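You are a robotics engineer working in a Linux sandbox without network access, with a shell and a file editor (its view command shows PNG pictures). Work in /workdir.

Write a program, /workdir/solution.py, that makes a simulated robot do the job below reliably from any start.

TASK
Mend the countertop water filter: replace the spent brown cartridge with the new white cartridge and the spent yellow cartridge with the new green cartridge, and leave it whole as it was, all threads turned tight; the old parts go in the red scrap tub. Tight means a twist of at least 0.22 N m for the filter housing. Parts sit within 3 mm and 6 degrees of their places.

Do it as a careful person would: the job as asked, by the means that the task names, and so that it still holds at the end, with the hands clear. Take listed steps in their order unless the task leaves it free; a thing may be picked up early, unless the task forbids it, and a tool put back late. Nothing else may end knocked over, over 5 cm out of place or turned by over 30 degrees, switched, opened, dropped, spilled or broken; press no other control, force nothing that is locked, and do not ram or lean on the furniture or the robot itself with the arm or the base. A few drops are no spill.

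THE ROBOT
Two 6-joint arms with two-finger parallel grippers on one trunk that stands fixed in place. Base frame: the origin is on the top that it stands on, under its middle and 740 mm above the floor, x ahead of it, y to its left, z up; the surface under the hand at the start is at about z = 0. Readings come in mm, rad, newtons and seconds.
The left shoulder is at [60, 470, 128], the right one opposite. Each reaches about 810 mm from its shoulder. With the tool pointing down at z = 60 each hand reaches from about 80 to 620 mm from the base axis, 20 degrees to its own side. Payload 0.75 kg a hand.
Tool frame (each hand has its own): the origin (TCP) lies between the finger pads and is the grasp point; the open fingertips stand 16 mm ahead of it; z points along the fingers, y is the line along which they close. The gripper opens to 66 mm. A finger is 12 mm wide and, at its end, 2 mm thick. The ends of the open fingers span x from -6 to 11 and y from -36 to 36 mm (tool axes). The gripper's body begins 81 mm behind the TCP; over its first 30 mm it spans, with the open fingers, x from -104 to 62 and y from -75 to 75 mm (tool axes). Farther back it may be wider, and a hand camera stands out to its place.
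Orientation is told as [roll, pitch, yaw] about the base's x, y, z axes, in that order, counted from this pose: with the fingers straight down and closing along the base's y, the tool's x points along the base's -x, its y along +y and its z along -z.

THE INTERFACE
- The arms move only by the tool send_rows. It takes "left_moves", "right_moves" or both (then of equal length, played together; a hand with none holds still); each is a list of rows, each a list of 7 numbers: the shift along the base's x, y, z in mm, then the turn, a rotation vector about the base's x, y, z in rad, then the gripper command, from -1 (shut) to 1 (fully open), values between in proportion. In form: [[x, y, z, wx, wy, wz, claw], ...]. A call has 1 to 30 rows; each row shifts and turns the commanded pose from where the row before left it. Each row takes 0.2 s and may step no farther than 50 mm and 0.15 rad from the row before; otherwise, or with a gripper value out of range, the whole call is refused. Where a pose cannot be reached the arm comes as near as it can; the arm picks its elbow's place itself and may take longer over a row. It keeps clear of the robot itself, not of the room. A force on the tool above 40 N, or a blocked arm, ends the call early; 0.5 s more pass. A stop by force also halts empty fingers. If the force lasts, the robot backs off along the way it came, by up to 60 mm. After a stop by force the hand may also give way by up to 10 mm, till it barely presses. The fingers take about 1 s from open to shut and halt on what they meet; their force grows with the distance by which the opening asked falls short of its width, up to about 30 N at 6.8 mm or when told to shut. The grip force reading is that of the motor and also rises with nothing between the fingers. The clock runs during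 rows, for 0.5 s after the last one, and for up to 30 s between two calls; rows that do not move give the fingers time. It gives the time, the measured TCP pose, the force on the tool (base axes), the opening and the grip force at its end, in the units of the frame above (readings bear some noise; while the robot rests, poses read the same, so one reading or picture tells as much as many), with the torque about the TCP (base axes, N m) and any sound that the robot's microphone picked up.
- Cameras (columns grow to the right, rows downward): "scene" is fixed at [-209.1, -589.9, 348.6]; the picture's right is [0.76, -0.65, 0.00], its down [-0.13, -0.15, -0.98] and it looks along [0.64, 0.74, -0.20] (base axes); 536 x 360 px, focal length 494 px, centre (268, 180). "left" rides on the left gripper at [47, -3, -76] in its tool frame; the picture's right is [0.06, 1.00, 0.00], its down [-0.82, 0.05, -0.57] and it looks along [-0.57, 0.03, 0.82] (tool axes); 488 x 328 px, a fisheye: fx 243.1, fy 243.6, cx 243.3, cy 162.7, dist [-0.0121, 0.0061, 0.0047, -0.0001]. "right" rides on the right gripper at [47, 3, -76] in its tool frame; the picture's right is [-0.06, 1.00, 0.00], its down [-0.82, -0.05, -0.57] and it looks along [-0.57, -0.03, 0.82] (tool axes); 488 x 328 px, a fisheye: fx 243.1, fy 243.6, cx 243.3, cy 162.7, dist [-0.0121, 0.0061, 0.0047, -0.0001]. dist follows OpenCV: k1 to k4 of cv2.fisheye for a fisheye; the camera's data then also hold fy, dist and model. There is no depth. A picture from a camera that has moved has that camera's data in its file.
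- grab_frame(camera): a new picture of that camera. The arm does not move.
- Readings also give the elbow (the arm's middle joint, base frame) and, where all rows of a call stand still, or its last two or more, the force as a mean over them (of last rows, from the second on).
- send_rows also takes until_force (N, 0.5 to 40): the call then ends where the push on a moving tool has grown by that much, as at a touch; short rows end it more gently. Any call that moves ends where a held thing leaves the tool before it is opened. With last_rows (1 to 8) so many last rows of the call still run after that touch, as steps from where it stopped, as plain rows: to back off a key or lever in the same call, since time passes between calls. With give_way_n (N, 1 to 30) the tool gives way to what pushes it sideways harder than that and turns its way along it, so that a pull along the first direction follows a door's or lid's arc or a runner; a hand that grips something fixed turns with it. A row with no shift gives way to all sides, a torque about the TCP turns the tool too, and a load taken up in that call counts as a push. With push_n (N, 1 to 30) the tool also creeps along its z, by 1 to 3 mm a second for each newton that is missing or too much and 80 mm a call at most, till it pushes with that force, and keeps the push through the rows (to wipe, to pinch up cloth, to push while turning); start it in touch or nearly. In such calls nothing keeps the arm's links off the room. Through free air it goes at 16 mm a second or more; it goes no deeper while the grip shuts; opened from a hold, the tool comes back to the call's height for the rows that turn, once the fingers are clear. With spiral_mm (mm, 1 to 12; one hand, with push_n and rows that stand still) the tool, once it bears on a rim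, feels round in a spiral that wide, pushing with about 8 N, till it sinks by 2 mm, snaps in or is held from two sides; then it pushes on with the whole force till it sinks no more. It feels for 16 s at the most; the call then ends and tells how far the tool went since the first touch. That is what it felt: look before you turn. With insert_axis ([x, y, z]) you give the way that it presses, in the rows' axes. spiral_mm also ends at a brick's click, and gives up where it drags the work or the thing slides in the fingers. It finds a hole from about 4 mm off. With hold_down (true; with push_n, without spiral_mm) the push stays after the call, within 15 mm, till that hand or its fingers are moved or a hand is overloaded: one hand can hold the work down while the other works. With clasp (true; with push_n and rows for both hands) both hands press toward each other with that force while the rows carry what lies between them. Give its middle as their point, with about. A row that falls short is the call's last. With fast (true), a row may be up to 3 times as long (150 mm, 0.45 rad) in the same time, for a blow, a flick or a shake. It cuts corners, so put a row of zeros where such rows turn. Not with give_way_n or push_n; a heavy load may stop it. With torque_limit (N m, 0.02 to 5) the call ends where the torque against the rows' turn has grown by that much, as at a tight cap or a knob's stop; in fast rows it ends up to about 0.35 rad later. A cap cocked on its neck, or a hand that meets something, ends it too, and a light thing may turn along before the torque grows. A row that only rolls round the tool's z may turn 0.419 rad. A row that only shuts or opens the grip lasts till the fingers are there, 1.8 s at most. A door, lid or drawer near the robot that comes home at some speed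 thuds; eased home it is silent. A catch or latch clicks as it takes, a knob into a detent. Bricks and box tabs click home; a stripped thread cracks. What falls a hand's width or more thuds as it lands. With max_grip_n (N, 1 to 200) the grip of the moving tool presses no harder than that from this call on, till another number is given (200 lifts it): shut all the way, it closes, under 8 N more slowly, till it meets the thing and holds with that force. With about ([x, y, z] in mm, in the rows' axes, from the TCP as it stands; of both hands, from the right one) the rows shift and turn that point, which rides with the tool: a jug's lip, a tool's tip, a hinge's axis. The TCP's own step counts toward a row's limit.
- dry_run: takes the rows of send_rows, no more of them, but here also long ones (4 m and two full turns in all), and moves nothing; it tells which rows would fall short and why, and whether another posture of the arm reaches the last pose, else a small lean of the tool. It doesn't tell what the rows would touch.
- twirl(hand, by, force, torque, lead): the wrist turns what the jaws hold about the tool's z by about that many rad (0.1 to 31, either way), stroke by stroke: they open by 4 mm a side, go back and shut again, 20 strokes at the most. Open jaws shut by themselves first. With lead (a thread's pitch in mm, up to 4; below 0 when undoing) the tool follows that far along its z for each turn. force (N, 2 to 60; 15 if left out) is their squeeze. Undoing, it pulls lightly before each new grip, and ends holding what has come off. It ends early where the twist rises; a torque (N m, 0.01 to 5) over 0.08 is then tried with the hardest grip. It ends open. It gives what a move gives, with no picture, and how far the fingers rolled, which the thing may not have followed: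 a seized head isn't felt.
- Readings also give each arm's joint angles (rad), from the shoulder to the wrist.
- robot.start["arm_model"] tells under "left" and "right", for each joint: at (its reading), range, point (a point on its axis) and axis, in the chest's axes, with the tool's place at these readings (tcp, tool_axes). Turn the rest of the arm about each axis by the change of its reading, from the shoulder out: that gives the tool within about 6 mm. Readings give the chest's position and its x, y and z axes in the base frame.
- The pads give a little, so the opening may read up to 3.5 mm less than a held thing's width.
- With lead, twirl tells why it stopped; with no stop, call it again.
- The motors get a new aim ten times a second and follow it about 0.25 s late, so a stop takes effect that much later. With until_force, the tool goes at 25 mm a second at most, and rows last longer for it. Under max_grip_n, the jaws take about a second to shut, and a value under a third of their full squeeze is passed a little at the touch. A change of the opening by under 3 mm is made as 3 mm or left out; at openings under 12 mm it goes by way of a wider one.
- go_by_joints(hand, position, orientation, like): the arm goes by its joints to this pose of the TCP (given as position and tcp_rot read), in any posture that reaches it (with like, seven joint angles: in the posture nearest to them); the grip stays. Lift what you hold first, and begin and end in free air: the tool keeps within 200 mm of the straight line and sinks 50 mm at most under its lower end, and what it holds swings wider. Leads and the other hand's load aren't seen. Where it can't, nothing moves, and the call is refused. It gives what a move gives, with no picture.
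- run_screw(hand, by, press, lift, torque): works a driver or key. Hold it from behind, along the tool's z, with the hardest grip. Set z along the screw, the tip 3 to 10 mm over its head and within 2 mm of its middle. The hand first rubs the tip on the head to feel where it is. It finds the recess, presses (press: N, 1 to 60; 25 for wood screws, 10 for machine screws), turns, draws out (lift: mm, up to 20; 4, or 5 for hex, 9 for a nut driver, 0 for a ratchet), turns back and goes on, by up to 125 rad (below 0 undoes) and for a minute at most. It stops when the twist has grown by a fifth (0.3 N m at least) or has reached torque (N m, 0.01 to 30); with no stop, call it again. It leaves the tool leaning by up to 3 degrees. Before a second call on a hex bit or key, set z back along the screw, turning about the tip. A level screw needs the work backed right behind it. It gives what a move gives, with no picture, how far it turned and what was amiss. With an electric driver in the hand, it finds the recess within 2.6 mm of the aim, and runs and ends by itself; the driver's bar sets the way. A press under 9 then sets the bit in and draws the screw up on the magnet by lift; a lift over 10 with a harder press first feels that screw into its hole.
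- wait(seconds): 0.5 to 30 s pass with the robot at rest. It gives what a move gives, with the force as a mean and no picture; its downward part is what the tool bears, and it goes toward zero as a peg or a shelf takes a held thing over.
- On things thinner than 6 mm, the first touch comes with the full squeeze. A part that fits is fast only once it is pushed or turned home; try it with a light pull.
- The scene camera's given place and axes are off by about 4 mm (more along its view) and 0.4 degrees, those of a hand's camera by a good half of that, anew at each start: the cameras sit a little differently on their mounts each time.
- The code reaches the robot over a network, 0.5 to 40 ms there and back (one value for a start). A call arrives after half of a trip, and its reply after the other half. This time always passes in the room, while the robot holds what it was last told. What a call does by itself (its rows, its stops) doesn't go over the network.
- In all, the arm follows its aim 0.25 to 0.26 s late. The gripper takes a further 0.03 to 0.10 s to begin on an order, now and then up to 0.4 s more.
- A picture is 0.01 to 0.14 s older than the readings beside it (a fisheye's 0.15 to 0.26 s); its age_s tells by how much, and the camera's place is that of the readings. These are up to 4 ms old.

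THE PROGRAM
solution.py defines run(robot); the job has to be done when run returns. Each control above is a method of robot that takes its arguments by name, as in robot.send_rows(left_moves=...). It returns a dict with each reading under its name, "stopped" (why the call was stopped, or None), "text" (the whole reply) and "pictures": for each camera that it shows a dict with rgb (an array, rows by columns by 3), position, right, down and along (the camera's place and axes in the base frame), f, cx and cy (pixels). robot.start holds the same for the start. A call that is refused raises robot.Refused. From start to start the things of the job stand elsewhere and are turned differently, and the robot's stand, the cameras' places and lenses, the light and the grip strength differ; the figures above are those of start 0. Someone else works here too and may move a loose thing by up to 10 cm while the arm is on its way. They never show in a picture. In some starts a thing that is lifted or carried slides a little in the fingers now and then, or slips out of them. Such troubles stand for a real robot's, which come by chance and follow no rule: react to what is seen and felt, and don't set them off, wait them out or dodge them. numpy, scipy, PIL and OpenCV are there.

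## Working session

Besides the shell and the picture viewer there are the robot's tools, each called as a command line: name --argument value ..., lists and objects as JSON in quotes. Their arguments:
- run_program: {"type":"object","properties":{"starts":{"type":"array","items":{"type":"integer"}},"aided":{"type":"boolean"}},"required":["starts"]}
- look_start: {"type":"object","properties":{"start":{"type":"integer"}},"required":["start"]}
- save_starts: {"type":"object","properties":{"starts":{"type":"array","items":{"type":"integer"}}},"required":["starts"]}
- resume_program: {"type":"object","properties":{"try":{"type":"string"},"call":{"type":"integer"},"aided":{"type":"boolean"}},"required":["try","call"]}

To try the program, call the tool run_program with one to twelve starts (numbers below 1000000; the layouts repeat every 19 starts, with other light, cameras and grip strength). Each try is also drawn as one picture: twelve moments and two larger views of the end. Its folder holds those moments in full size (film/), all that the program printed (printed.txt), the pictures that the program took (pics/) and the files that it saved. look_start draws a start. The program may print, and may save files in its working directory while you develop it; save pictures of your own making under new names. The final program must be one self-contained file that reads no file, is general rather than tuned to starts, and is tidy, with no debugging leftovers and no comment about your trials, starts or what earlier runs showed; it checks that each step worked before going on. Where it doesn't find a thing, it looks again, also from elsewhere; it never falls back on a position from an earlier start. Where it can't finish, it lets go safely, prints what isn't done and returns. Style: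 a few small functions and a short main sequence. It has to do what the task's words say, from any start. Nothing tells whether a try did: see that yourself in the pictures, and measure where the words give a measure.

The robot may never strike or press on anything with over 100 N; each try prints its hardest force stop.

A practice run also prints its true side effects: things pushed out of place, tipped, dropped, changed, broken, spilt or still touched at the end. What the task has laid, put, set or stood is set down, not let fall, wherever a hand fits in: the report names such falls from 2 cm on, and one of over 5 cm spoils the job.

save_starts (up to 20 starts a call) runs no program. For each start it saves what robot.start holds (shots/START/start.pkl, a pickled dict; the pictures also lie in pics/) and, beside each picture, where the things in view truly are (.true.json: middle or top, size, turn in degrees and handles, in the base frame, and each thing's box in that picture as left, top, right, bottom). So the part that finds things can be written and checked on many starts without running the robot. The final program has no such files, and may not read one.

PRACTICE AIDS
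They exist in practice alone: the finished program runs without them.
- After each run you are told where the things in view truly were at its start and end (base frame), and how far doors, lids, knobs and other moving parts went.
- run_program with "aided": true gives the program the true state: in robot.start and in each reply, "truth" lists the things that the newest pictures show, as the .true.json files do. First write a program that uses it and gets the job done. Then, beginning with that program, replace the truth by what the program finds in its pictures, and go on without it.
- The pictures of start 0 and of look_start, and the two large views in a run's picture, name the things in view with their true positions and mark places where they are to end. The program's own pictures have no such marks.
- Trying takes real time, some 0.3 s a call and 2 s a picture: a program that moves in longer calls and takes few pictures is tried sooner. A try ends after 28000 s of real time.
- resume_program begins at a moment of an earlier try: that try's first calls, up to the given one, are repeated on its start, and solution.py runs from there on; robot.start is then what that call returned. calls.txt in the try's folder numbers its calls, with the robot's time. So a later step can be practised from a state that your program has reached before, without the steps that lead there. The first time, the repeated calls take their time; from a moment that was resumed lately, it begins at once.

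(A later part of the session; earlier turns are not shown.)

```bash
cd /workdir && grep -n '' runs/013_start0/trace.txt | sed -n '/\[158 /,/\[180 /p' | cut -c1-220; echo; grep -n '' runs/013_start0/trace.txt | sed -n '/\[330 /,/\[350 /p' | cut -c1-220; cat off.py; cat viz.py | head -60
```

```text
141:[158 t=251]     hold white cartridge 0.72 [-0.7 -0.3 77.2] 0.2 gap 30.4 est [350.9  67.4 116.5] tilt 0.4 err [0.9 0.4 0.5] truetilt 1
142:[158 t=251]     align 1 True filter [351.2 -19.1] 0.0 fit 139/0.91 err [1.2 0.9]
143:[162 t=255]        line l 1 p [351.1  67.8 146.5] tip z 69.3 miss [0.4 2.2 0.3] 0.3 F [-8.5, 11.3, -5.0] T [-0.09, -0.08, 0.07] j6 0.95 gap 30.4 
144:[163 t=256]        settle l 5 p [351.5  66.6 147.2] tip z 70.0 miss [0.7 0.8 1. ] 0.2 F [-9.6, 11.3, -4.2] T [-0.04, -0.14, 0.08] j6 0.95 gap 30.4 
145:[164 t=257]        line l 1 p [353.2  65.3 137.1] tip z 59.9 miss [ 3.  -1.6  4.9] 0.7 F [5.0, -7.0, 8.8] T [0.34, 0.09, 0.12] j6 0.95 gap 30.4 
146:[166 t=260]        lower l 2 p [353.9  65.2 136.8] tip z 59.7  F [3.6, -6.0, 14.7] T [0.43, 0.18, 0.11] j6 0.95 gap 30.4 21.701405690635255
147:[166 t=260] PRINT trying again: the white cartridge doesn't go into its socket
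148:[166 t=260] >> recover 
149:[167 t=262]        line l 1 p [354.5  65.3 207. ] tip z 129.9 miss [ 0.8 -0.3 -0.1] 0.3 F [-10.1, 13.0, -5.7] T [-0.03, -0.12, 0.02] j6 0.95 gap 30.4 
150:[167 t=262] >> insert left white cartridge brown
151:[167 t=262]     choose left 24 0 room 17
152:[168 t=264]        swing l 1 p [353.7  64.4 148.2] tip z 71.0  F [2.9, -1.6, 2.7] T [0.08, 0.08, 0.07] j6 0.95 gap 30.4 
153:[170 t=264]     hold white cartridge 0.70 [-0.1 -0.4 76.7] -0.1 gap 30.4 est [352.8  62.7 118.4] tilt 0.8 err [ 1.8 -0.3  0.4] truetilt 1
154:[170 t=264]     align 1 True filter [351.3 -19.4] -0.1 fit 136/0.91 err [1.3 0.6]
155:[171 t=266]        line l 1 p [349.6  66.5 144.9] tip z 68.2 miss [-1.9  0.9 -2.7] 0.5 F [2.1, -2.0, 3.3] T [-0.17, -0.05, -0.02] j6 0.95 gap 30.4 
156:[172 t=266]        settle l 2 p [350.9  65.8 144.3] tip z 67.6 miss [-0.1 -0.1 -3.3] 0.2 F [3.6, -3.2, 3.6] T [0.06, 0.14, 0.04] j6 0.95 gap 30.4 
157:[173 t=268]        line l 1 p [350.1  65.3 132.9] tip z 56.2 miss [-0.8 -1.   1.2] 0.2 F [2.6, -2.7, 3.9] T [0.19, 0.06, -0.02] j6 0.95 gap 30.4 
158:[179 t=275]        lower l 6 p [349.9  65.4 115.2] tip z 38.6  F [4.8, -6.1, 12.1] T [0.54, 0.19, 0.1] j6 0.95 gap 30.4 0.5788529608057189
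159:[179 t=275] >> let_go left
160:[181 t=277]        grip l 1 p [350.5  64.6 115.3] tip z 115.3  F [5.5, -7.4, 1.9] T [0.09, 0.07, -0.06] j6 0.95 gap 53.5 
161:[182 t=279]        line l 1 p [349.6  65.8 174.2] tip z 174.2 miss [ 0.1 -0.2 -3.1] 0.5 F [-0.3, 0.3, -5.3] T [-0.07, -0.1, 0.1] j6 0.95 gap 53.5 
162:[184 t=280]     align 1 True filter [350.6 -19. ] -0.1 fit 176/0.90 err [0.6 1. ]
163:[184 t=280]     in_socket white cartridge brown 0.60
164:[184 t=280] >> close_housing left brown
165:[184 t=280]     choose left 24 0 room 52
166:[184 t=280] >> pick left housing of the brown cartridge
167:[184 t=280]     choose left 24 0 room 52
168:[185 t=281]        grip l 1 p [349.   64.9 174.8] tip z 174.8  F [2.0, -1.3, -2.9] T [-0.14, -0.04, 0.14] j6 0.95 gap 66.1 
169:[186 t=284]        swing l 1 p [204.3 142.2 160.7] tip z 160.7  F [5.3, -8.4, 1.3] T [0.09, 0.11, -0.08] j6 1.16 gap 66.1 
170:[188 t=285]     see housing of the brown cartridge 0.55
171:[188 t=285]     track housing of the brown cartridge 0.55 est [204.5 143.1  56. ] tilt 0.0 err [ 2.5 -1.9  0. ] truetilt 0
172:[189 t=286]        line l 1 p [203.5 143.1 137.7] tip z 137.7 miss [-1.   0.   2.7] 0.5 F [0.6, -0.2, 3.6] T [0.12, 0.04, -0.12] j6 1.17 gap 66.1 
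173:[189 t=286]        settle l 0 p [203.5 143.1 137.7] tip z 137.7 miss [-1.   0.   2.7] 0.5 F [0.6, -0.2, 3.6] T [0.12, 0.04, -0.12] j6 1.17 gap 66.1 
174:[190 t=288]        line l 1 p [203.5 143.2  96.9] tip z 96.9 miss [-1.   0.  -0.1] 0.1 F [1.2, -1.2, 3.2] T [0.13, 0.01, 0.07] j6 1.17 gap 66.1 
175:[195 t=292]        settle l 5 p [203.9 142.3  94.6] tip z 94.6 miss [-0.6 -0.8 -2.4] 0.2 F [-0.6, 3.3, 2.0] T [0.0, -0.07, -0.02] j6 1.17 gap 66.1 
176:[196 t=294]        grip l 1 p [203.5 142.2  94.6] tip z 94.6  F [-1.7, 4.2, 0.6] T [-0.25, 0.0, -0.05] j6 1.17 gap 53.3 
177:[197 t=296]        line l 1 p [203.1 144.  133.1] tip z 38.4 miss [-0.4  2.3 -1.6] 0.3 F [0.1, 0.2, -6.3] T [-0.1, -0.1, -0.12] j6 1.17 gap 53.3 
178:[199 t=297]     hold housing of the brown cartridge 0.71 [-0.1  0.  95. ] -0.3 gap 53.3 est [203.5 144.2  94. ] tilt 0.4 err [1.5 0.2 0. ] truetilt 0
179:[199 t=297]     choose left 24 0 room 19
180:[199 t=297]       margin -19
181:[199 t=297]       margin -10
182:[199 t=297]       margin -1
183:[199 t=297]       margin -0
184:[199 t=297]       margin -1
185:[200 t=300]        line l 1 p [159.9 243.1 143.3] tip z 48.2 miss [ 1.6 -2.8  3.1] 0.8 F [4.6, -6.0, -0.3] T [-0.11, -0.01, -0.08] j6 1.17 gap 53.3 
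186:[201 t=302]        swing l 1 p [282.8 154.3 241. ] tip z 145.9  F [-6.6, 7.9, -6.3] T [-0.1, -0.12, 0.15] j6 0.96 gap 53.3 
187:[202 t=305]        line l 1 p [350.6  64.5 238. ] tip z 143.0 miss [-0. -1. -2.] 0.4 F [-11.6, 14.9, -8.9] T [-0.14, -0.05, 0.08] j6 0.96 gap 53.3 
188:[204 t=306]     hold housing of the brown cartridge 0.67 [ 2.1  0.1 96.2] -0.9 gap 53.3 est [349.6  64.6 198. ] tilt 0.9 err [ 0.6  1.6 -3. ] truetilt 0
189:[204 t=306]     align 1 True filter [351.1 -18.1] 0.0 fit 199/0.90 err [1.1 1.9]
190:[205 t=307]        line l 1 p [353.7  63.2 229.2] tip z 133.0 miss [ 1.4 -3.  -9.1] 0.6 F [11.4, -17.9, 6.5] T [0.09, 0.14, 0.07] j6 0.95 gap 53.3 
191:[206 t=308]        line l 1 p [352.   66.3 238.2] tip z 142.0 miss [ 0.5 -0.8 -0.1] 0.2 F [10.2, -14.6, 4.4] T [-0.1, 0.02, 0.08] j6 0.95 gap 53.3 
192:[206 t=308]        settle l 2 p [352.   66.3 238.2] tip z 142.0 miss [ 0.5 -0.8 -0.1] 0.2 F [10.2, -14.6, 4.4] T [-0.1, 0.02, 0.08] j6 0.95 gap 53.3 
193:[207 t=311]        line l 1 p [351.7  66.8 164.8] tip z 68.6 miss [ 0.6 -0.7  1.6] 0.5 F [9.3, -13.3, 1.9] T [0.11, 0.13, 0.15] j6 0.95 gap 53.3 
194:[209 t=312]     hold housing of the brown cartridge 0.79 [ 2.  -0.  93.7] -1.1 gap 53.3 est [351.5  66.5 127.1] tilt 0.4 err [0.5 0.5 0.1] truetilt 1
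195:[209 t=312]     align 1 True filter [351.7 -18.6] 0.1 fit 137/0.93 err [1.7 1.4]
196:[209 t=312]        settle l 0 p [351.7  66.8 164.8] tip z 71.1 miss [ 0.1 -0.3 -0. ] 0.4 F [7.7, -13.7, 2.2] T [0.09, 0.1, 0.15] j6 0.95 gap 53.3 
197:[210 t=314]        line l 1 p [351.8  67.8 151.3] tip z 57.6 miss [0.3 0.9 2.6] 0.3 F [-3.0, 3.2, 0.8] T [-0.11, -0.03, -0.1] j6 0.95 gap 53.3 
198:[212 t=316]        lower l 2 p [353.7  67.2 147.2] tip z 53.5  F [5.6, -6.2, 9.6] T [0.15, 0.26, -0.14] j6 0.95 gap 53.3 2.5035486099709203
199:[214 t=318]        grip l 1 p [354.   67.5 147.6] tip z 147.6  F [0.5, -2.6, 1.9] T [0.14, 0.0, 0.01] j6 0.95 gap 66.1 
200:[215 t=320]        roll l 1 p [353.8  68.9 146.1] tip z 146.1  F [0.5, 0.1, -3.3] T [-0.1, -0.12, -0.12] j6 2.84 gap 66.1 True
201:[216 t=322]        grip l 1 p [351.   67.9 146.1] tip z 146.1  F [1.9, -3.0, -0.2] T [0.11, 0.09, -0.11] j6 2.85 gap 53.1 
202:[217 t=326]        roll l 1 p [350.1  66.7 144.9] tip z 144.9  F [0.6, -1.6, -0.2] T [-0.58, 0.31, 0.19] j6 -2.84 gap 52.7 True
203:[218 t=328]        grip l 1 p [351.7  66.8 144.6] tip z 144.6  F [6.6, -9.5, 2.8] T [0.06, 0.1, 0.08] j6 -2.84 gap 65.7 
204:[219 t=331]        roll l 1 p [351.6  68.4 143.8] tip z 143.8  F [1.2, -0.7, -0.6] T [-0.01, 0.05, -0.1] j6 2.84 gap 65.7 True
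205:[220 t=332]        grip l 1 p [350.5  67.6 143.8] tip z 143.8  F [1.6, -2.4, 0.3] T [0.09, 0.09, -0.08] j6 2.85 gap 53.3 
206:[221 t=337]        roll l 1 p [351.   66.7 142.3] tip z 142.3  F [2.1, -5.0, -0.3] T [-0.65, 0.42, 0.16] j6 -2.83 gap 52.9 True
207:[222 t=339]        grip l 1 p [350.7  66.5 142.3] tip z 142.3  F [1.5, -1.0, 0.6] T [0.12, 0.05, 0.0] j6 -2.84 gap 66.1 
208:[223 t=343]        roll l 1 p [352.2  69.3 140.8] tip z 140.8  F [-5.8, 7.0, -3.1] T [-0.16, -0.05, -0.11] j6 2.84 gap 66.1 True
209:[224 t=344]        grip l 1 p [350.5  67.6 140.8] tip z 140.8  F [-3.5, 4.6, -0.6] T [-0.07, -0.26, -0.04] j6 2.85 gap 52.7 
210:[225 t=350]        roll l 1 p [349.7  66.9 140.2] tip z 140.2  F [1.7, -2.3, 0.5] T [-0.7, 0.61, 0.17] j6 -2.83 gap 52.6 True
211:[226 t=351]        grip l 1 p [352.2  67.8 140.2] tip z 140.2  F [3.3, -4.0, 1.2] T [0.04, 0.15, 0.11] j6 -2.84 gap 66.1 
212:[227 t=354]        roll l 1 p [352.6  68.7 138.1] tip z 138.1  F [1.5, -1.3, -0.7] T [-0.08, 0.01, -0.13] j6 2.84 gap 66.1 True
213:[228 t=356]        grip l 1 p [350.1  67.4 138.1] tip z 138.1  F [-5.0, 5.2, 0.3] T [-0.11, -0.28, -0.11] j6 2.85 gap 53.5 
214:[229 t=358]        roll l 1 p [352.8  67.8 138.1] tip z 138.1  F [6.7, -9.7, 3.7] T [0.29, 0.52, 0.15] j6 2.06 gap 53.5 True
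215:[230 t=362]    ! send_rows stopped in row 18 (left hand): the torque grew by the amount asked; the commanded pose is now the measured one stopped in row 18 (left hand): the torque grew by the amount asked; the comman
216:[230 t=362]        roll l 1 p [352.6  65.5 138.2] tip z 138.2  F [4.0, -4.3, 4.1] T [0.46, -0.12, -0.51] j6 0.80 gap 53.3 False
217:[230 t=362]     screw_down 19.10
218:[231 t=362]        roll l 1 p [352.6  65.5 138.2] tip z 138.2  F [1.9, -4.7, 2.7] T [0.4, -0.01, 0.51] j6 0.79 gap 53.1 True
219:[231 t=362]     tighten 0.004 0.51 53.1
220:[232 t=363]        roll l 1 p [352.9  65.7 138.2] tip z 138.2  F [-3.4, 2.3, -0.7] T [0.31, -0.08, 0.73] j6 0.76 gap 53.1 True
221:[232 t=363]     tighten 0.035 0.73 53.1
222:[232 t=363] >> let_go left
223:[234 t=365]        grip l 1 p [353.2  65.3 144.6] tip z 144.6  F [5.3, -9.2, 0.8] T [0.0, 0.1, -0.12] j6 0.77 gap 66.1 
224:[235 t=367]        line l 1 p [352.   68.  201.6] tip z 201.6 miss [1.2 0.9 1.5] 0.5 F [-1.7, 3.5, -5.5] T [-0.12, -0.05, 0.02] j6 0.78 gap 66.1 
225:[237 t=368]     align 1 True filter [351.5 -18.8] 0.0 fit 165/0.95 err [1.5 1.2]
226:[237 t=368] >> open_housing right yellow
227:[237 t=368] >> unscrew right housing of the yellow cartridge
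228:[239 t=374]        swing l 1 p [254.2 424.7 293. ] tip z 293.0  F [4.5, -2.6, 5.2] T [0.06, -0.11, 0.14] j6 0.23 gap 66.1 
229:[239 t=374]     choose right 24 0 room 11
230:[239 t=374]       margin -26
231:[239 t=374]       margin -26
232:[239 t=374]       margin -19
233:[239 t=374]       margin -19
234:[240 t=378]        swing r 1 p [ 349.8 -103.2  238.1] tip z 238.1  F [-8.1, -12.3, -6.2] T [-0.1, 0.06, 0.12] j6 0.89 gap 66.1 
235:[241 t=380]        line r 1 p [ 352.4 -105.1  188.5] tip z 188.5 miss [  0.9  -1.4 -10.5] 1.9 F [7.8, 9.9, 3.3] T [-0.07, 0.07, 0.08] j6 0.89 gap 66.1 
236:[243 t=381]     align 1 True filter [352.  -19.5] 0.1 fit 212/0.95 err [2.  0.5]
237:[244 t=382]        line r 1 p [ 352.8 -104.7  176.7] tip z 176.7 miss [ 0.7 -0.2 -0.3] 0.1 F [8.7, 11.2, 2.2] T [-0.04, 0.08, 0.03] j6 0.89 gap 66.1 
238:[244 t=382]        settle r 0 p [ 352.8 -104.7  176.7] tip z 176.7 miss [ 0.7 -0.2 -0.3] 0.1 F [8.7, 11.2, 2.2] T [-0.04, 0.08, 0.03] j6 0.89 gap 66.1 
239:[245 t=384]        line r 1 p [ 353.  -104.3  138.2] tip z 138.2 miss [ 0.9  0.2 -0.8] 0.1 F [0.5, 0.2, 3.2] T [-0.09, 0.08, 0.06] j6 0.89 gap 66.1 
240:[248 t=386]        line r 1 p [ 352.4 -105.8  138.1] tip z 138.1 miss [ 0.3 -1.3 -0.9] 0.3 F [5.4, 7.1, -1.5] T [0.03, -0.04, 0.04] j6 0.89 gap 66.1 
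241:[250 t=388]        settle r 5 p [ 352.4 -103.7  138.1] tip z 138.1 miss [ 0.3  0.8 -0.9] 0.5 F [6.3, 8.1, 0.0] T [-0.17, 0.0, 0.06] j6 0.89 gap 66.1 
242:[251 t=390]        roll r 1 p [ 352.2 -102.3  138.8] tip z 138.8  F [8.5, 11.8, 0.6] T [-0.13, 0.02, 0.11] j6 2.83 gap 66.1 True
243:[252 t=392]        grip r 1 p [ 353.1 -102.6  138.2] tip z 138.2  F [6.4, 8.9, -0.4] T [-0.14, 0.12, 0.12] j6 2.84 gap 53.3 
244:[253 t=395]        roll r 1 p [ 353.7 -103.3  139.9] tip z 139.9  F [5.7, 7.2, -3.6] T [-0.13, 0.12, -0.14] j6 -2.85 gap 53.3 True
245:[254 t=397]        grip r 1 p [ 353.8 -103.1  139.9] tip z 139.9  F [2.5, 1.9, 1.2] T [-0.07, 0.07, 0.0] j6 -2.85 gap 66.1 
246:[255 t=401]        roll r 1 p [ 352.4 -105.3  143.8] tip z 143.8  F [-0.7, 0.7, -2.2] T [-0.05, 0.08, 0.1] j6 2.83 gap 66.1 True
247:[256 t=402]        grip r 1 p [ 352.3 -105.4  143.8] tip z 143.8  F [2.4, 4.1, 0.0] T [-0.2, 0.25, -0.02] j6 2.84 gap 52.4 
248:[257 t=406]        roll r 1 p [ 351.8 -105.   145.4] tip z 145.4  F [1.2, 1.8, 0.5] T [-0.08, 0.11, -0.18] j6 -2.85 gap 52.4 True
249:[258 t=407]        grip r 1 p [ 352.4 -104.2  145.9] tip z 145.9  F [2.6, 4.5, -0.8] T [0.06, 0.0, -0.09] j6 -2.85 gap 66.1 
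250:[259 t=411]        roll r 1 p [ 352.6 -104.7  147.3] tip z 147.3  F [0.9, 0.6, -1.9] T [-0.04, -0.07, 0.13] j6 2.83 gap 66.1 True
251:[260 t=412]        grip r 1 p [ 352.6 -104.7  147.3] tip z 147.3  F [-1.2, 0.5, -0.2] T [0.05, 0.05, 0.16] j6 2.83 gap 53.3 
252:[261 t=416]        roll r 1 p [ 352.8 -104.4  149.5] tip z 149.5  F [-0.3, 1.7, 0.0] T [0.01, 0.06, -0.15] j6 -2.84 gap 53.3 True
253:[262 t=417]        grip r 1 p [ 352.5 -104.7  149.5] tip z 149.5  F [-2.1, -2.2, -4.0] T [0.14, -0.01, -0.08] j6 -2.85 gap 66.1 
254:[263 t=421]        roll r 1 p [ 353.  -104.5  151.8] tip z 151.8  F [-1.1, -0.6, -1.4] T [-0.01, -0.1, 0.17] j6 2.83 gap 66.1 True
255:[264 t=422]        grip r 1 p [ 353.2 -103.9  151.9] tip z 151.9  F [-2.5, -3.2, -0.1] T [0.22, -0.21, 0.15] j6 2.83 gap 52.4 
256:[265 t=426]        roll r 1 p [ 352.8 -105.9  153.3] tip z 153.3  F [-2.8, -2.6, -3.3] T [-0.02, -0.02, -0.13] j6 -2.85 gap 52.4 True
257:[266 t=429]        line r 1 p [ 352.7 -105.4  248.6] tip z 146.3 miss [0.3 2.1 3.3] 0.9 F [-9.0, -10.4, -7.7] T [0.07, -0.06, 0.02] j6 -2.85 gap 52.4 
258:[268 t=430]     hold housing of the yellow cartridge 0.82 [  0.9   0.3 101.1] -0.1 gap 52.4 est [ 353.9 -103.3  204.1] tilt 2.2 err [3.9 0.7 1.1] truetilt 3
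259:[268 t=430] >> park right
260:[268 t=430]     choose right 96 1 room 50
261:[268 t=430]       margin -19
262:[268 t=430]       margin -13
263:[268 t=430]       margin -1
264:[268 t=430]       margin -1
265:[269 t=432]        line r 1 p [ 322.  -143.6  250.7] tip z 149.7 miss [1.3 1.6 1.6] 0.8 F [8.7, 9.5, 4.2] T [-0.08, 0.13, -0.01] j6 -2.85 gap 52.4 
266:[271 t=443]        swing r 2 p [ 176.7 -143.7  188.6] tip z 87.5  F [4.8, 9.2, 1.1] T [-0.08, 0.07, 0.15] j6 0.96 gap 52.4 
267:[272 t=445]        line r 1 p [191.3 -92.1 142.2] tip z 41.1 miss [1.1 4.8 1.1] 0.6 F [-2.3, -8.7, -2.2] T [-0.13, -0.03, 0.08] j6 0.97 gap 52.4 
268:[274 t=446]     hold housing of the yellow cartridge 0.75 [  2.1  -0.2 100.5] -0.7 gap 52.4 est [190.6 -91.7  98.3] tilt 0.5 err [1.6 0.3 2.3] truetilt 0
269:[275 t=448]        line r 1 p [189.7 -96.  105.3] tip z 4.8 miss [-1.5 -0.6 -0.2] 0.3 F [0.4, 0.1, 3.4] T [-0.09, 0.11, -0.12] j6 0.97 gap 52.4 
270:[277 t=450]        lower r 2 p [190.1 -96.  102.6] tip z 2.1  F [0.5, -0.1, 14.9] T [-0.3, 0.26, -0.05] j6 0.97 gap 52.4 2.0556013426862165
271:[277 t=450] >> let_go right
272:[279 t=453]        grip r 1 p [189.7 -96.2 102.6] tip z 102.6  F [-0.9, -2.4, -0.8] T [0.0, -0.06, -0.07] j6 0.97 gap 66.1 
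273:[280 t=455]        line r 1 p [190.  -97.9 165.4] tip z 165.4 miss [ 0.4 -1.8  0.8] 0.5 F [0.1, 0.2, -5.7] T [0.05, -0.02, -0.1] j6 0.97 gap 66.1 
274:[282 t=456]     see housing of the yellow cartridge 0.64
275:[282 t=456]     track housing of the yellow cartridge 0.64 est [188.3 -97.2  56. ] tilt 0.0 err [0.3 0.8 0. ] truetilt 0
< truncated lines 136-271 >
...r 1 p [ 353.1 -102.6  140.3] tip z 140.3  F [1.5, 2.8, 0.8] T [-0.05, 0.07, -0.14] j6 2.83 gap 66.1 
412:[391 t=640]        roll r 1 p [ 354.4 -104.9  139.1] tip z 139.1  F [-2.2, -0.7, -1.3] T [-0.02, -0.12, -0.11] j6 -2.85 gap 66.1 True
413:[392 t=642]        grip r 1 p [ 353.3 -103.2  139.1] tip z 139.1  F [-1.6, -0.5, 0.2] T [0.11, -0.25, 0.03] j6 -2.85 gap 52.4 
414:[393 t=643]        roll r 1 p [ 353.6 -104.   139.1] tip z 139.1  F [2.0, 5.2, 0.9] T [-0.18, -0.03, 0.17] j6 -2.06 gap 52.4 True
415:[394 t=648]    ! send_rows stopped in row 21 (right hand): the torque grew by the amount asked; the commanded pose is now the measured one stopped in row 21 (right hand): the torque grew by the amount asked; the comm
416:[394 t=648]        roll r 1 p [ 352.8 -105.   138.5] tip z 138.5  F [0.5, 3.8, 0.3] T [-0.09, -0.05, -0.82] j6 -0.56 gap 52.6 False
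417:[394 t=648]     screw_down 19.34
418:[395 t=648]        roll r 1 p [ 352.8 -105.   138.5] tip z 138.5  F [2.3, 3.2, 0.9] T [-0.08, 0.18, 0.27] j6 -0.56 gap 52.4 True
419:[395 t=648]     tighten -0.001 0.27 52.4
420:[396 t=649]        roll r 1 p [ 352.1 -105.   138.5] tip z 138.5  F [3.2, 0.6, 2.0] T [0.11, 0.16, 1.04] j6 -0.55 gap 52.6 True
421:[396 t=649]     tighten 0.017 1.04 52.6
422:[396 t=649] >> let_go right
423:[398 t=651]        grip r 1 p [ 353.1 -103.7  145.6] tip z 145.6  F [4.5, 6.3, -1.4] T [-0.03, 0.11, -0.12] j6 -0.57 gap 66.1 
424:[399 t=653]        line r 1 p [ 352.5 -106.1  210.4] tip z 210.4 miss [ 1.1 -0.5  9.8] 1.5 F [-9.3, -9.5, -5.0] T [0.09, -0.05, -0.15] j6 -0.57 gap 66.1 
425:[401 t=654]     align 1 True filter [351.9 -20. ] 0.1 fit 158/1.00 err [1.9 0. ]
426:[402 t=655]       margin -1
427:[402 t=655]       margin -1
428:[402 t=655]       margin -26
429:[402 t=655]       margin -26
430:[403 t=656]        line r 1 p [ 351.8 -106.9  231.3] tip z 231.3 miss [ -1.   -1.3 -10. ] 1.1 F [-8.4, -10.4, -6.0] T [0.04, -0.04, 0.14] j6 -0.57 gap 66.1 
431:[404 t=661]        swing r 1 p [ 252.  -423.3  294.2] tip z 294.2  F [4.4, 2.9, 4.4] T [0.04, -0.11, 0.07] j6 0.25 gap 66.1 
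432:[404 t=661] PRINT done

343:[330 t=543]     hold green cartridge 0.83 [ 2.6 -0.1 79.2] -1.2 gap 30.8 est [ 350.9 -103.3  113.1] tilt 0.1 err [2.9 1.7 0.1] truetilt 1
344:[330 t=543]     align 1 True filter [352.5 -17.8] 0.2 fit 155/0.96 err [2.5 2.2]
345:[335 t=548]        settle r 5 p [ 353.7 -103.3  141. ] tip z 61.7 miss [ 0.5 -1.4 -3.8] 0.6 F [-4.3, -6.9, -2.2] T [0.13, 0.0, -0.06] j6 0.63 gap 30.8 
346:[336 t=549]        line r 1 p [ 353.9 -100.2  138.6] tip z 59.4 miss [0.8 3.  4.4] 0.8 F [4.3, 6.4, 9.2] T [-0.39, 0.2, 0.13] j6 0.64 gap 30.8 
347:[338 t=551]        lower r 2 p [356.5 -99.9 138.2] tip z 59.0  F [2.9, 3.0, 14.6] T [-0.34, 0.22, 0.1] j6 0.64 gap 30.8 20.957060640858728
348:[338 t=551] PRINT trying again: the green cartridge doesn't go into its socket
349:[338 t=551] >> recover 
350:[339 t=554]        line r 1 p [ 355.  -100.4  211. ] tip z 131.7 miss [-1.9 -0.2  1.7] 0.3 F [-8.5, -9.8, -5.8] T [0.07, -0.05, 0.01] j6 0.65 gap 30.8 
351:[339 t=554] >> insert right green cartridge yellow
352:[339 t=554]     choose right 24 1 room 11
353:[340 t=555]        swing r 1 p [ 355.9 -101.3  146.9] tip z 67.6  F [0.3, 0.2, 2.3] T [-0.01, 0.11, -0.15] j6 0.64 gap 30.8 
354:[342 t=556]     hold green cartridge 0.79 [ 5.9 -0.3 77.3] -2.7 gap 30.8 est [ 352.9 -102.7  116.3] tilt 1.2 err [1.9 0.3 0.3] truetilt 3
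355:[342 t=556]     align 1 True filter [352.3 -19.1] 0.2 fit 151/0.97 err [2.3 0.9]
356:[343 t=557]        line r 1 p [ 354.9 -104.   147.5] tip z 70.0 miss [-0.2 -0.7  1.2] 0.2 F [9.4, 11.3, 0.5] T [0.01, 0.13, -0.12] j6 0.64 gap 30.8 
357:[343 t=557]        settle r 1 p [ 354.9 -104.   147.5] tip z 70.0 miss [-0.2 -0.7  1.2] 0.2 F [9.4, 11.3, 0.5] T [0.01, 0.13, -0.12] j6 0.64 gap 30.8 
358:[344 t=559]        line r 1 p [ 354.3 -103.   130.9] tip z 53.4 miss [-0.2  0.1 -1.6] 0.2 F [0.9, 1.9, 2.3] T [-0.01, 0.09, -0.04] j6 0.64 gap 30.8 
359:[349 t=564]        lower r 5 p [ 353.6 -102.3  116.5] tip z 39.1  F [2.5, 2.1, 10.6] T [-0.23, 0.24, -0.08] j6 0.64 gap 30.8 1.0515277707888657
360:[349 t=564] >> let_go right
361:[351 t=566]        grip r 1 p [ 353.9 -101.9  117.1] tip z 117.1  F [1.3, -0.9, -2.0] T [0.05, 0.06, 0.05] j6 0.64 gap 52.7 
362:[352 t=568]        line r 1 p [ 348.8 -102.3  179.3] tip z 179.3 miss [-1.7  0.9  0.9] 0.2 F [0.8, 1.0, -5.1] T [0.1, 0.0, 0.08] j6 0.65 gap 52.7 
363:[354 t=569]     align 1 True filter [351.8 -18.4] 0.2 fit 167/0.97 err [1.8 1.6]
364:[354 t=569]     in_socket green cartridge yellow 0.78
365:[354 t=569] >> close_housing right yellow
366:[354 t=569]     choose right 24 1 room 50
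367:[354 t=569] >> pick right housing of the yellow cartridge
368:[354 t=569]     choose right 24 1 room 50
369:[355 t=572]        grip r 1 p [ 349.2 -101.8  180.9] tip z 180.9  F [2.2, 3.4, 2.2] T [-0.06, 0.12, -0.01] j6 0.65 gap 65.9 
370:[356 t=574]        swing r 1 p [189.9 -97.1 158. ] tip z 158.0  F [4.5, 10.0, 1.9] T [-0.11, 0.0, 0.12] j6 0.98 gap 65.9 
371:[358 t=575]     see housing of the yellow cartridge 0.66
372:[358 t=575]     track housing of the yellow cartridge 0.66 est [188.3 -97.5  56. ] tilt 0.0 err [0.3 0.5 0. ] truetilt 0
373:[359 t=577]        line r 1 p [187.9 -98.1 138.5] tip z 138.5 miss [-0.5 -0.6  3.5] 0.2 F [0.6, 0.7, 3.8] T [-0.1, 0.06, -0.15] j6 0.98 gap 65.9 
374:[359 t=577]        settle r 0 p [187.9 -98.1 138.5] tip z 138.5 miss [-0.5 -0.6  3.5] 0.2 F [0.6, 0.7, 3.8] T [-0.1, 0.06, -0.15] j6 0.98 gap 65.9 
375:[360 t=578]        line r 1 p [188.1 -97.5  96.7] tip z 96.7 miss [-0.2 -0.  -0.3] 0.2 F [0.8, 0.4, 3.0] T [-0.08, 0.08, -0.07] j6 0.97 gap 65.9 
376:[360 t=578]        settle r 0 p [188.1 -97.5  96.7] tip z 96.7 miss [-0.2 -0.  -0.3] 0.2 F [0.8, 0.4, 3.0] T [-0.08, 0.08, -0.07] j6 0.97 gap 65.9 
377:[361 t=580]        grip r 1 p [188.6 -97.7  95.9] tip z 95.9  F [0.1, -2.7, 5.0] T [0.26, 0.12, -0.09] j6 0.97 gap 52.4 
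378:[362 t=581]        line r 1 p [189.2 -97.2 135.8] tip z 39.9 miss [ 0.6  0.  -0.1] 0.3 F [0.0, 0.3, -6.5] T [0.05, -0.05, -0.04] j6 0.97 gap 52.4 
379:[364 t=582]     hold housing of the yellow cartridge 0.74 [-0.7  0.3 95.6] 0.4 gap 52.4 est [189.4 -97.1  96.2] tilt 0.5 err [0.4 0.9 0.2] truetilt 0
380:[364 t=582]     choose right 24 0 room 18
381:[364 t=582]       margin -17
382:[364 t=582]       margin -12
383:[364 t=582]       margin -3
384:[364 t=582]       margin -3
385:[364 t=582]       margin -1
386:[364 t=582]       margin -3
387:[365 t=586]        line r 1 p [189.5 -96.3 268.5] tip z 172.9 miss [ 0.2  0.5 -2.3] 0.2 F [-3.1, -10.5, -7.7] T [0.06, -0.07, -0.07] j6 0.97 gap 52.4 
388:[366 t=588]        swing r 1 p [ 352.4 -102.1  268.6] tip z 173.0  F [-10.4, -11.4, -8.8] T [0.01, -0.06, -0.05] j6 0.90 gap 52.4 
389:[367 t=590]        line r 1 p [ 352.1 -102.5  238.6] tip z 143.0 miss [-0.2  0.5 -2. ] 0.5 F [10.5, 13.8, 5.1] T [-0.01, 0.13, -0.12] j6 0.90 gap 52.4 
390:[369 t=591]     hold housing of the yellow cartridge 0.78 [-1.3 -0.3 94.5] 0.3 gap 52.4 est [ 352.6 -103.2  200.6] tilt 0.5 err [ 1.6 -0.2  1.6] truetilt 1
391:[369 t=591]     align 1 True filter [351.9 -18.9] 0.2 fit 198/0.94 err [1.9 1.1]
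392:[369 t=591]        settle r 0 p [ 352.  -102.6  239.1] tip z 144.6 miss [0.3 0.3 0. ] 0.5 F [9.9, 13.6, 5.1] T [-0.03, 0.13, -0.12] j6 0.90 gap 52.4 
393:[370 t=594]        line r 1 p [ 350.3 -103.3  160.7] tip z 66.2 miss [-1.3  0.3 -0.8] 0.2 F [7.5, 12.2, 1.2] T [-0.03, 0.12, -0.1] j6 0.89 gap 52.4 
394:[372 t=595]     hold housing of the yellow cartridge 0.87 [-0.7  0.3 94. ] 0.4 gap 52.4 est [ 350.8 -103.3  123.7] tilt 0.1 err [0.8 1.7 1.7] truetilt 0
395:[372 t=595]     align 1 True filter [352.2 -18.5] 0.2 fit 177/0.98 err [2.2 1.5]
396:[373 t=596]        settle r 1 p [ 352.  -104.1  160.5] tip z 66.5 miss [ 0.4 -0.4 -1.2] 0.4 F [6.6, 9.8, -0.3] T [0.02, 0.09, -0.12] j6 0.89 gap 52.4 
397:[374 t=597]        line r 1 p [ 352.4 -103.6  151.2] tip z 57.2 miss [1.1 0.5 2.2] 0.7 F [0.3, 2.2, 3.1] T [-0.08, 0.07, 0.09] j6 0.89 gap 52.4 
398:[376 t=600]        lower r 2 p [ 357.1 -105.4  148.2] tip z 54.3  F [0.4, 0.6, 7.8] T [-0.03, -0.08, -0.12] j6 0.89 gap 52.4 3.2754760039622397
399:[378 t=602]        grip r 1 p [ 357.3 -105.1  148.2] tip z 148.2  F [2.0, 1.4, 1.1] T [-0.05, 0.1, -0.01] j6 0.89 gap 66.1 
400:[379 t=605]        roll r 1 p [ 356.  -104.4  145.5] tip z 145.5  F [3.2, 6.2, 0.0] T [-0.1, -0.05, -0.09] j6 -2.85 gap 66.1 True
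401:[380 t=606]        grip r 1 p [ 353.9 -103.   146.5] tip z 146.5  F [1.5, 2.2, -0.1] T [0.1, -0.09, -0.1] j6 -2.85 gap 53.1 
402:[381 t=611]        roll r 1 p [ 353.4 -102.2  144.4] tip z 144.4  F [0.0, 2.1, -0.4] T [-0.3, -0.36, 0.17] j6 2.83 gap 52.9 True
403:[382 t=612]        grip r 1 p [ 355.1 -105.3  144.4] tip z 144.4  F [0.4, -0.2, -1.3] T [-0.03, 0.13, 0.1] j6 2.84 gap 65.9 
404:[383 t=616]        roll r 1 p [ 356.2 -104.2  144.1] tip z 144.1  F [4.6, 6.9, 0.2] T [-0.05, -0.02, -0.13] j6 -2.84 gap 65.9 True
405:[384 t=618]        grip r 1 p [ 354.5 -102.4  144.1] tip z 144.1  F [-0.7, 2.3, 0.0] T [0.12, -0.17, -0.18] j6 -2.85 gap 52.4 
406:[385 t=623]        roll r 1 p [ 353.2 -101.9  142.3] tip z 142.3  F [-0.4, 1.0, 0.1] T [-0.27, -0.2, 0.15] j6 2.83 gap 52.4 True
407:[386 t=624]        grip r 1 p [ 354.5 -104.   142.3] tip z 142.3  F [-0.4, -1.6, -1.1] T [0.13, -0.01, 0.1] j6 2.84 gap 66.1 
408:[387 t=628]        roll r 1 p [ 355.6 -103.5  142.4] tip z 142.4  F [5.6, 8.8, 1.5] T [-0.14, 0.01, -0.12] j6 -2.85 gap 66.1 True
409:[388 t=629]        grip r 1 p [ 354.1 -103.4  141.8] tip z 141.8  F [4.3, 7.9, 0.8] T [-0.16, 0.07, -0.12] j6 -2.85 gap 53.3 
410:[389 t=635]        roll r 1 p [ 353.1 -102.6  139.4] tip z 139.4  F [2.3, 4.4, 0.8] T [-0.31, -0.39, 0.13] j6 2.83 gap 53.3 True
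411:[390 t=637]        grip r 1 p [ 353.1 -102.6  140.3] tip z 140.3  F [1.5, 2.8, 0.8] T [-0.05, 0.07, -0.14] j6 2.83 gap 66.1 
412:[391 t=640]        roll r 1 p [ 354.4 -104.9  139.1] tip z 139.1  F [-2.2, -0.7, -1.3] T [-0.02, -0.12, -0.11] j6 -2.85 gap 66.1 True
413:[392 t=642]        grip r 1 p [ 353.3 -103.2  139.1] tip z 139.1  F [-1.6, -0.5, 0.2] T [0.11, -0.25, 0.03] j6 -2.85 gap 52.4 
414:[393 t=643]        roll r 1 p [ 353.6 -104.   139.1] tip z 139.1  F [2.0, 5.2, 0.9] T [-0.18, -0.03, 0.17] j6 -2.06 gap 52.4 True
415:[394 t=648]    ! send_rows stopped in row 21 (right hand): the torque grew by the amount asked; the commanded pose is now the measured one stopped in row 21 (right hand): the torque grew by the amount asked; the comm
416:[394 t=648]        roll r 1 p [ 352.8 -105.   138.5] tip z 138.5  F [0.5, 3.8, 0.3] T [-0.09, -0.05, -0.82] j6 -0.56 gap 52.6 False
417:[394 t=648]     screw_down 19.34
418:[395 t=648]        roll r 1 p [ 352.8 -105.   138.5] tip z 138.5  F [2.3, 3.2, 0.9] T [-0.08, 0.18, 0.27] j6 -0.56 gap 52.4 True
419:[395 t=648]     tighten -0.001 0.27 52.4
420:[396 t=649]        roll r 1 p [ 352.1 -105.   138.5] tip z 138.5  F [3.2, 0.6, 2.0] T [0.11, 0.16, 1.04] j6 -0.55 gap 52.6 True
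421:[396 t=649]     tighten 0.017 1.04 52.6
422:[396 t=649] >> let_go right
423:[398 t=651]        grip r 1 p [ 353.1 -103.7  145.6] tip z 145.6  F [4.5, 6.3, -1.4] T [-0.03, 0.11, -0.12] j6 -0.57 gap 66.1 
424:[399 t=653]        line r 1 p [ 352.5 -106.1  210.4] tip z 210.4 miss [ 1.1 -0.5  9.8] 1.5 F [-9.3, -9.5, -5.0] T [0.09, -0.05, -0.15] j6 -0.57 gap 66.1 
425:[401 t=654]     align 1 True filter [351.9 -20. ] 0.1 fit 158/1.00 err [1.9 0. ]
426:[402 t=655]       margin -1
427:[402 t=655]       margin -1
428:[402 t=655]       margin -26
429:[402 t=655]       margin -26
430:[403 t=656]        line r 1 p [ 351.8 -106.9  231.3] tip z 231.3 miss [ -1.   -1.3 -10. ] 1.1 F [-8.4, -10.4, -6.0] T [0.04, -0.04, 0.14] j6 -0.57 gap 66.1 
431:[404 t=661]        swing r 1 p [ 252.  -423.3  294.2] tip z 294.2  F [4.4, 2.9, 4.4] T [0.04, -0.11, 0.07] j6 0.25 gap 66.1 
432:[404 t=661] PRINT done
import pickle,glob,sys,time,numpy as np,cv2
from viz import *
np.set_printoptions(precision=1,suppress=True,linewidth=200)
class Fake: pass
class Run:
    def __init__(s,name):
        s.dir=sorted(glob.glob(f'runs/{name}*'))[0] if not name.startswith('runs') else name
        s.start,s.LOG,s.SNAP=pickle.load(open(s.dir+'/log.pkl','rb')); s.looks=[x for x in s.SNAP if x['kind']=='look']
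        files=sorted((f for f in glob.glob(s.dir+'/pics/*.png') if not f.split('/')[-1].startswith('000')),key=lambda f:int(f.split('/')[-1].split('_')[0]))
        s.files=dict(zip([i+1 for i,x in enumerate(s.LOG) if x[0]=='grab_frame'],files))
    def world(s,snap=None):
        rb=Fake(); rb.start=s.start; w=World(rb)
        if snap:
            w.filter,w.tub,w.back=snap['filter'],snap['tub'],snap['back']
            for t in (*w.housings.values(),*w.cartridges.values()): t.foot,t.axis,t.socket,t.in_hand,t.lost,t.rise=(tuple(snap['things'][t.name])+(False,0))[:6]
            for a,c,h in zip(w.arms,snap['cal'],snap['held']): a.calibration=c.copy(); a.held=h and s.thing(w,h)
        return w
    def thing(s,w,name): return [t for t in (*w.housings.values(),*w.cartridges.values()) if t.name==name][0]
    def view(s,w,call):
        name,k,r=s.LOG[call-1]; side=k['camera']; a=w.arms[side=='right']
        a.note([x[2] for x in s.LOG[:call] if side+'_position' in x[2]][-1])
        p=dict(r['pictures'][side]); p['rgb']=np.array(Image.open(s.files[call]).convert('RGB'))
        v=View(a,p); v.call=call; v.truth=r.get('truth'); return v
    def at(s,call):
        sn=[x for x in s.looks if x['call']==call][0]; w=s.world(sn); return w,s.view(w,call)
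    def survey(s):
        w=s.world(); return w,[s.view(w,x['call']) for x in s.looks[:20]]
def truth(views):
    T={}
    for v in views: T.update({t['name']:t for t in v.truth or [] if 'centre' in t})
    return T
import numpy as np, cv2
from PIL import Image
import core
from core import *
def draw(view,w,things=(),edges=True,scale=1,reach=None):
    im=cv2.resize(np.clip(view.rgb,0,255).astype(np.uint8),None,fx=scale,fy=scale,interpolation=cv2.INTER_CUBIC)
    m=cv2.resize(view.clear,None,fx=scale,fy=scale,interpolation=cv2.INTER_NEAREST)==0
    im[m]=(im[m]*0.6).astype(np.uint8)
    def dots(px,c):
        for x,y in (px+.5)*scale-.5:
            if 0<=x<im.shape[1]-1 and 0<=y<im.shape[0]-1: im[int(round(y)),int(round(x))]=c
    if edges and w.filter is not None:
        model,*_=filter_edges(relative(w.filter,view.eye),w.sealed()); dots(view.project(placed(w.filter,model)),(255,0,0))
        if reach: dots(match_edges(w,view,reach)[1],(255,255,0))
    for t in things:
        if t.foot is not None: dots(view.project(contour(t,t.foot[None],t.axis[None],view.eye,14)[0][0]),(255,0,255))
    return im
def sheet(ims,cols=3,out='v/m.png'):
    ims=[i if i.ndim==3 else np.dstack([np.clip(i*255,0,255).astype(np.uint8)]*3) for i in ims]
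    while len(ims)%cols: ims.append(ims[0]*0)
    Image.fromarray(np.vstack([np.hstack(ims[i:i+cols]) for i in range(0,len(ims),cols)])).save(out)
```

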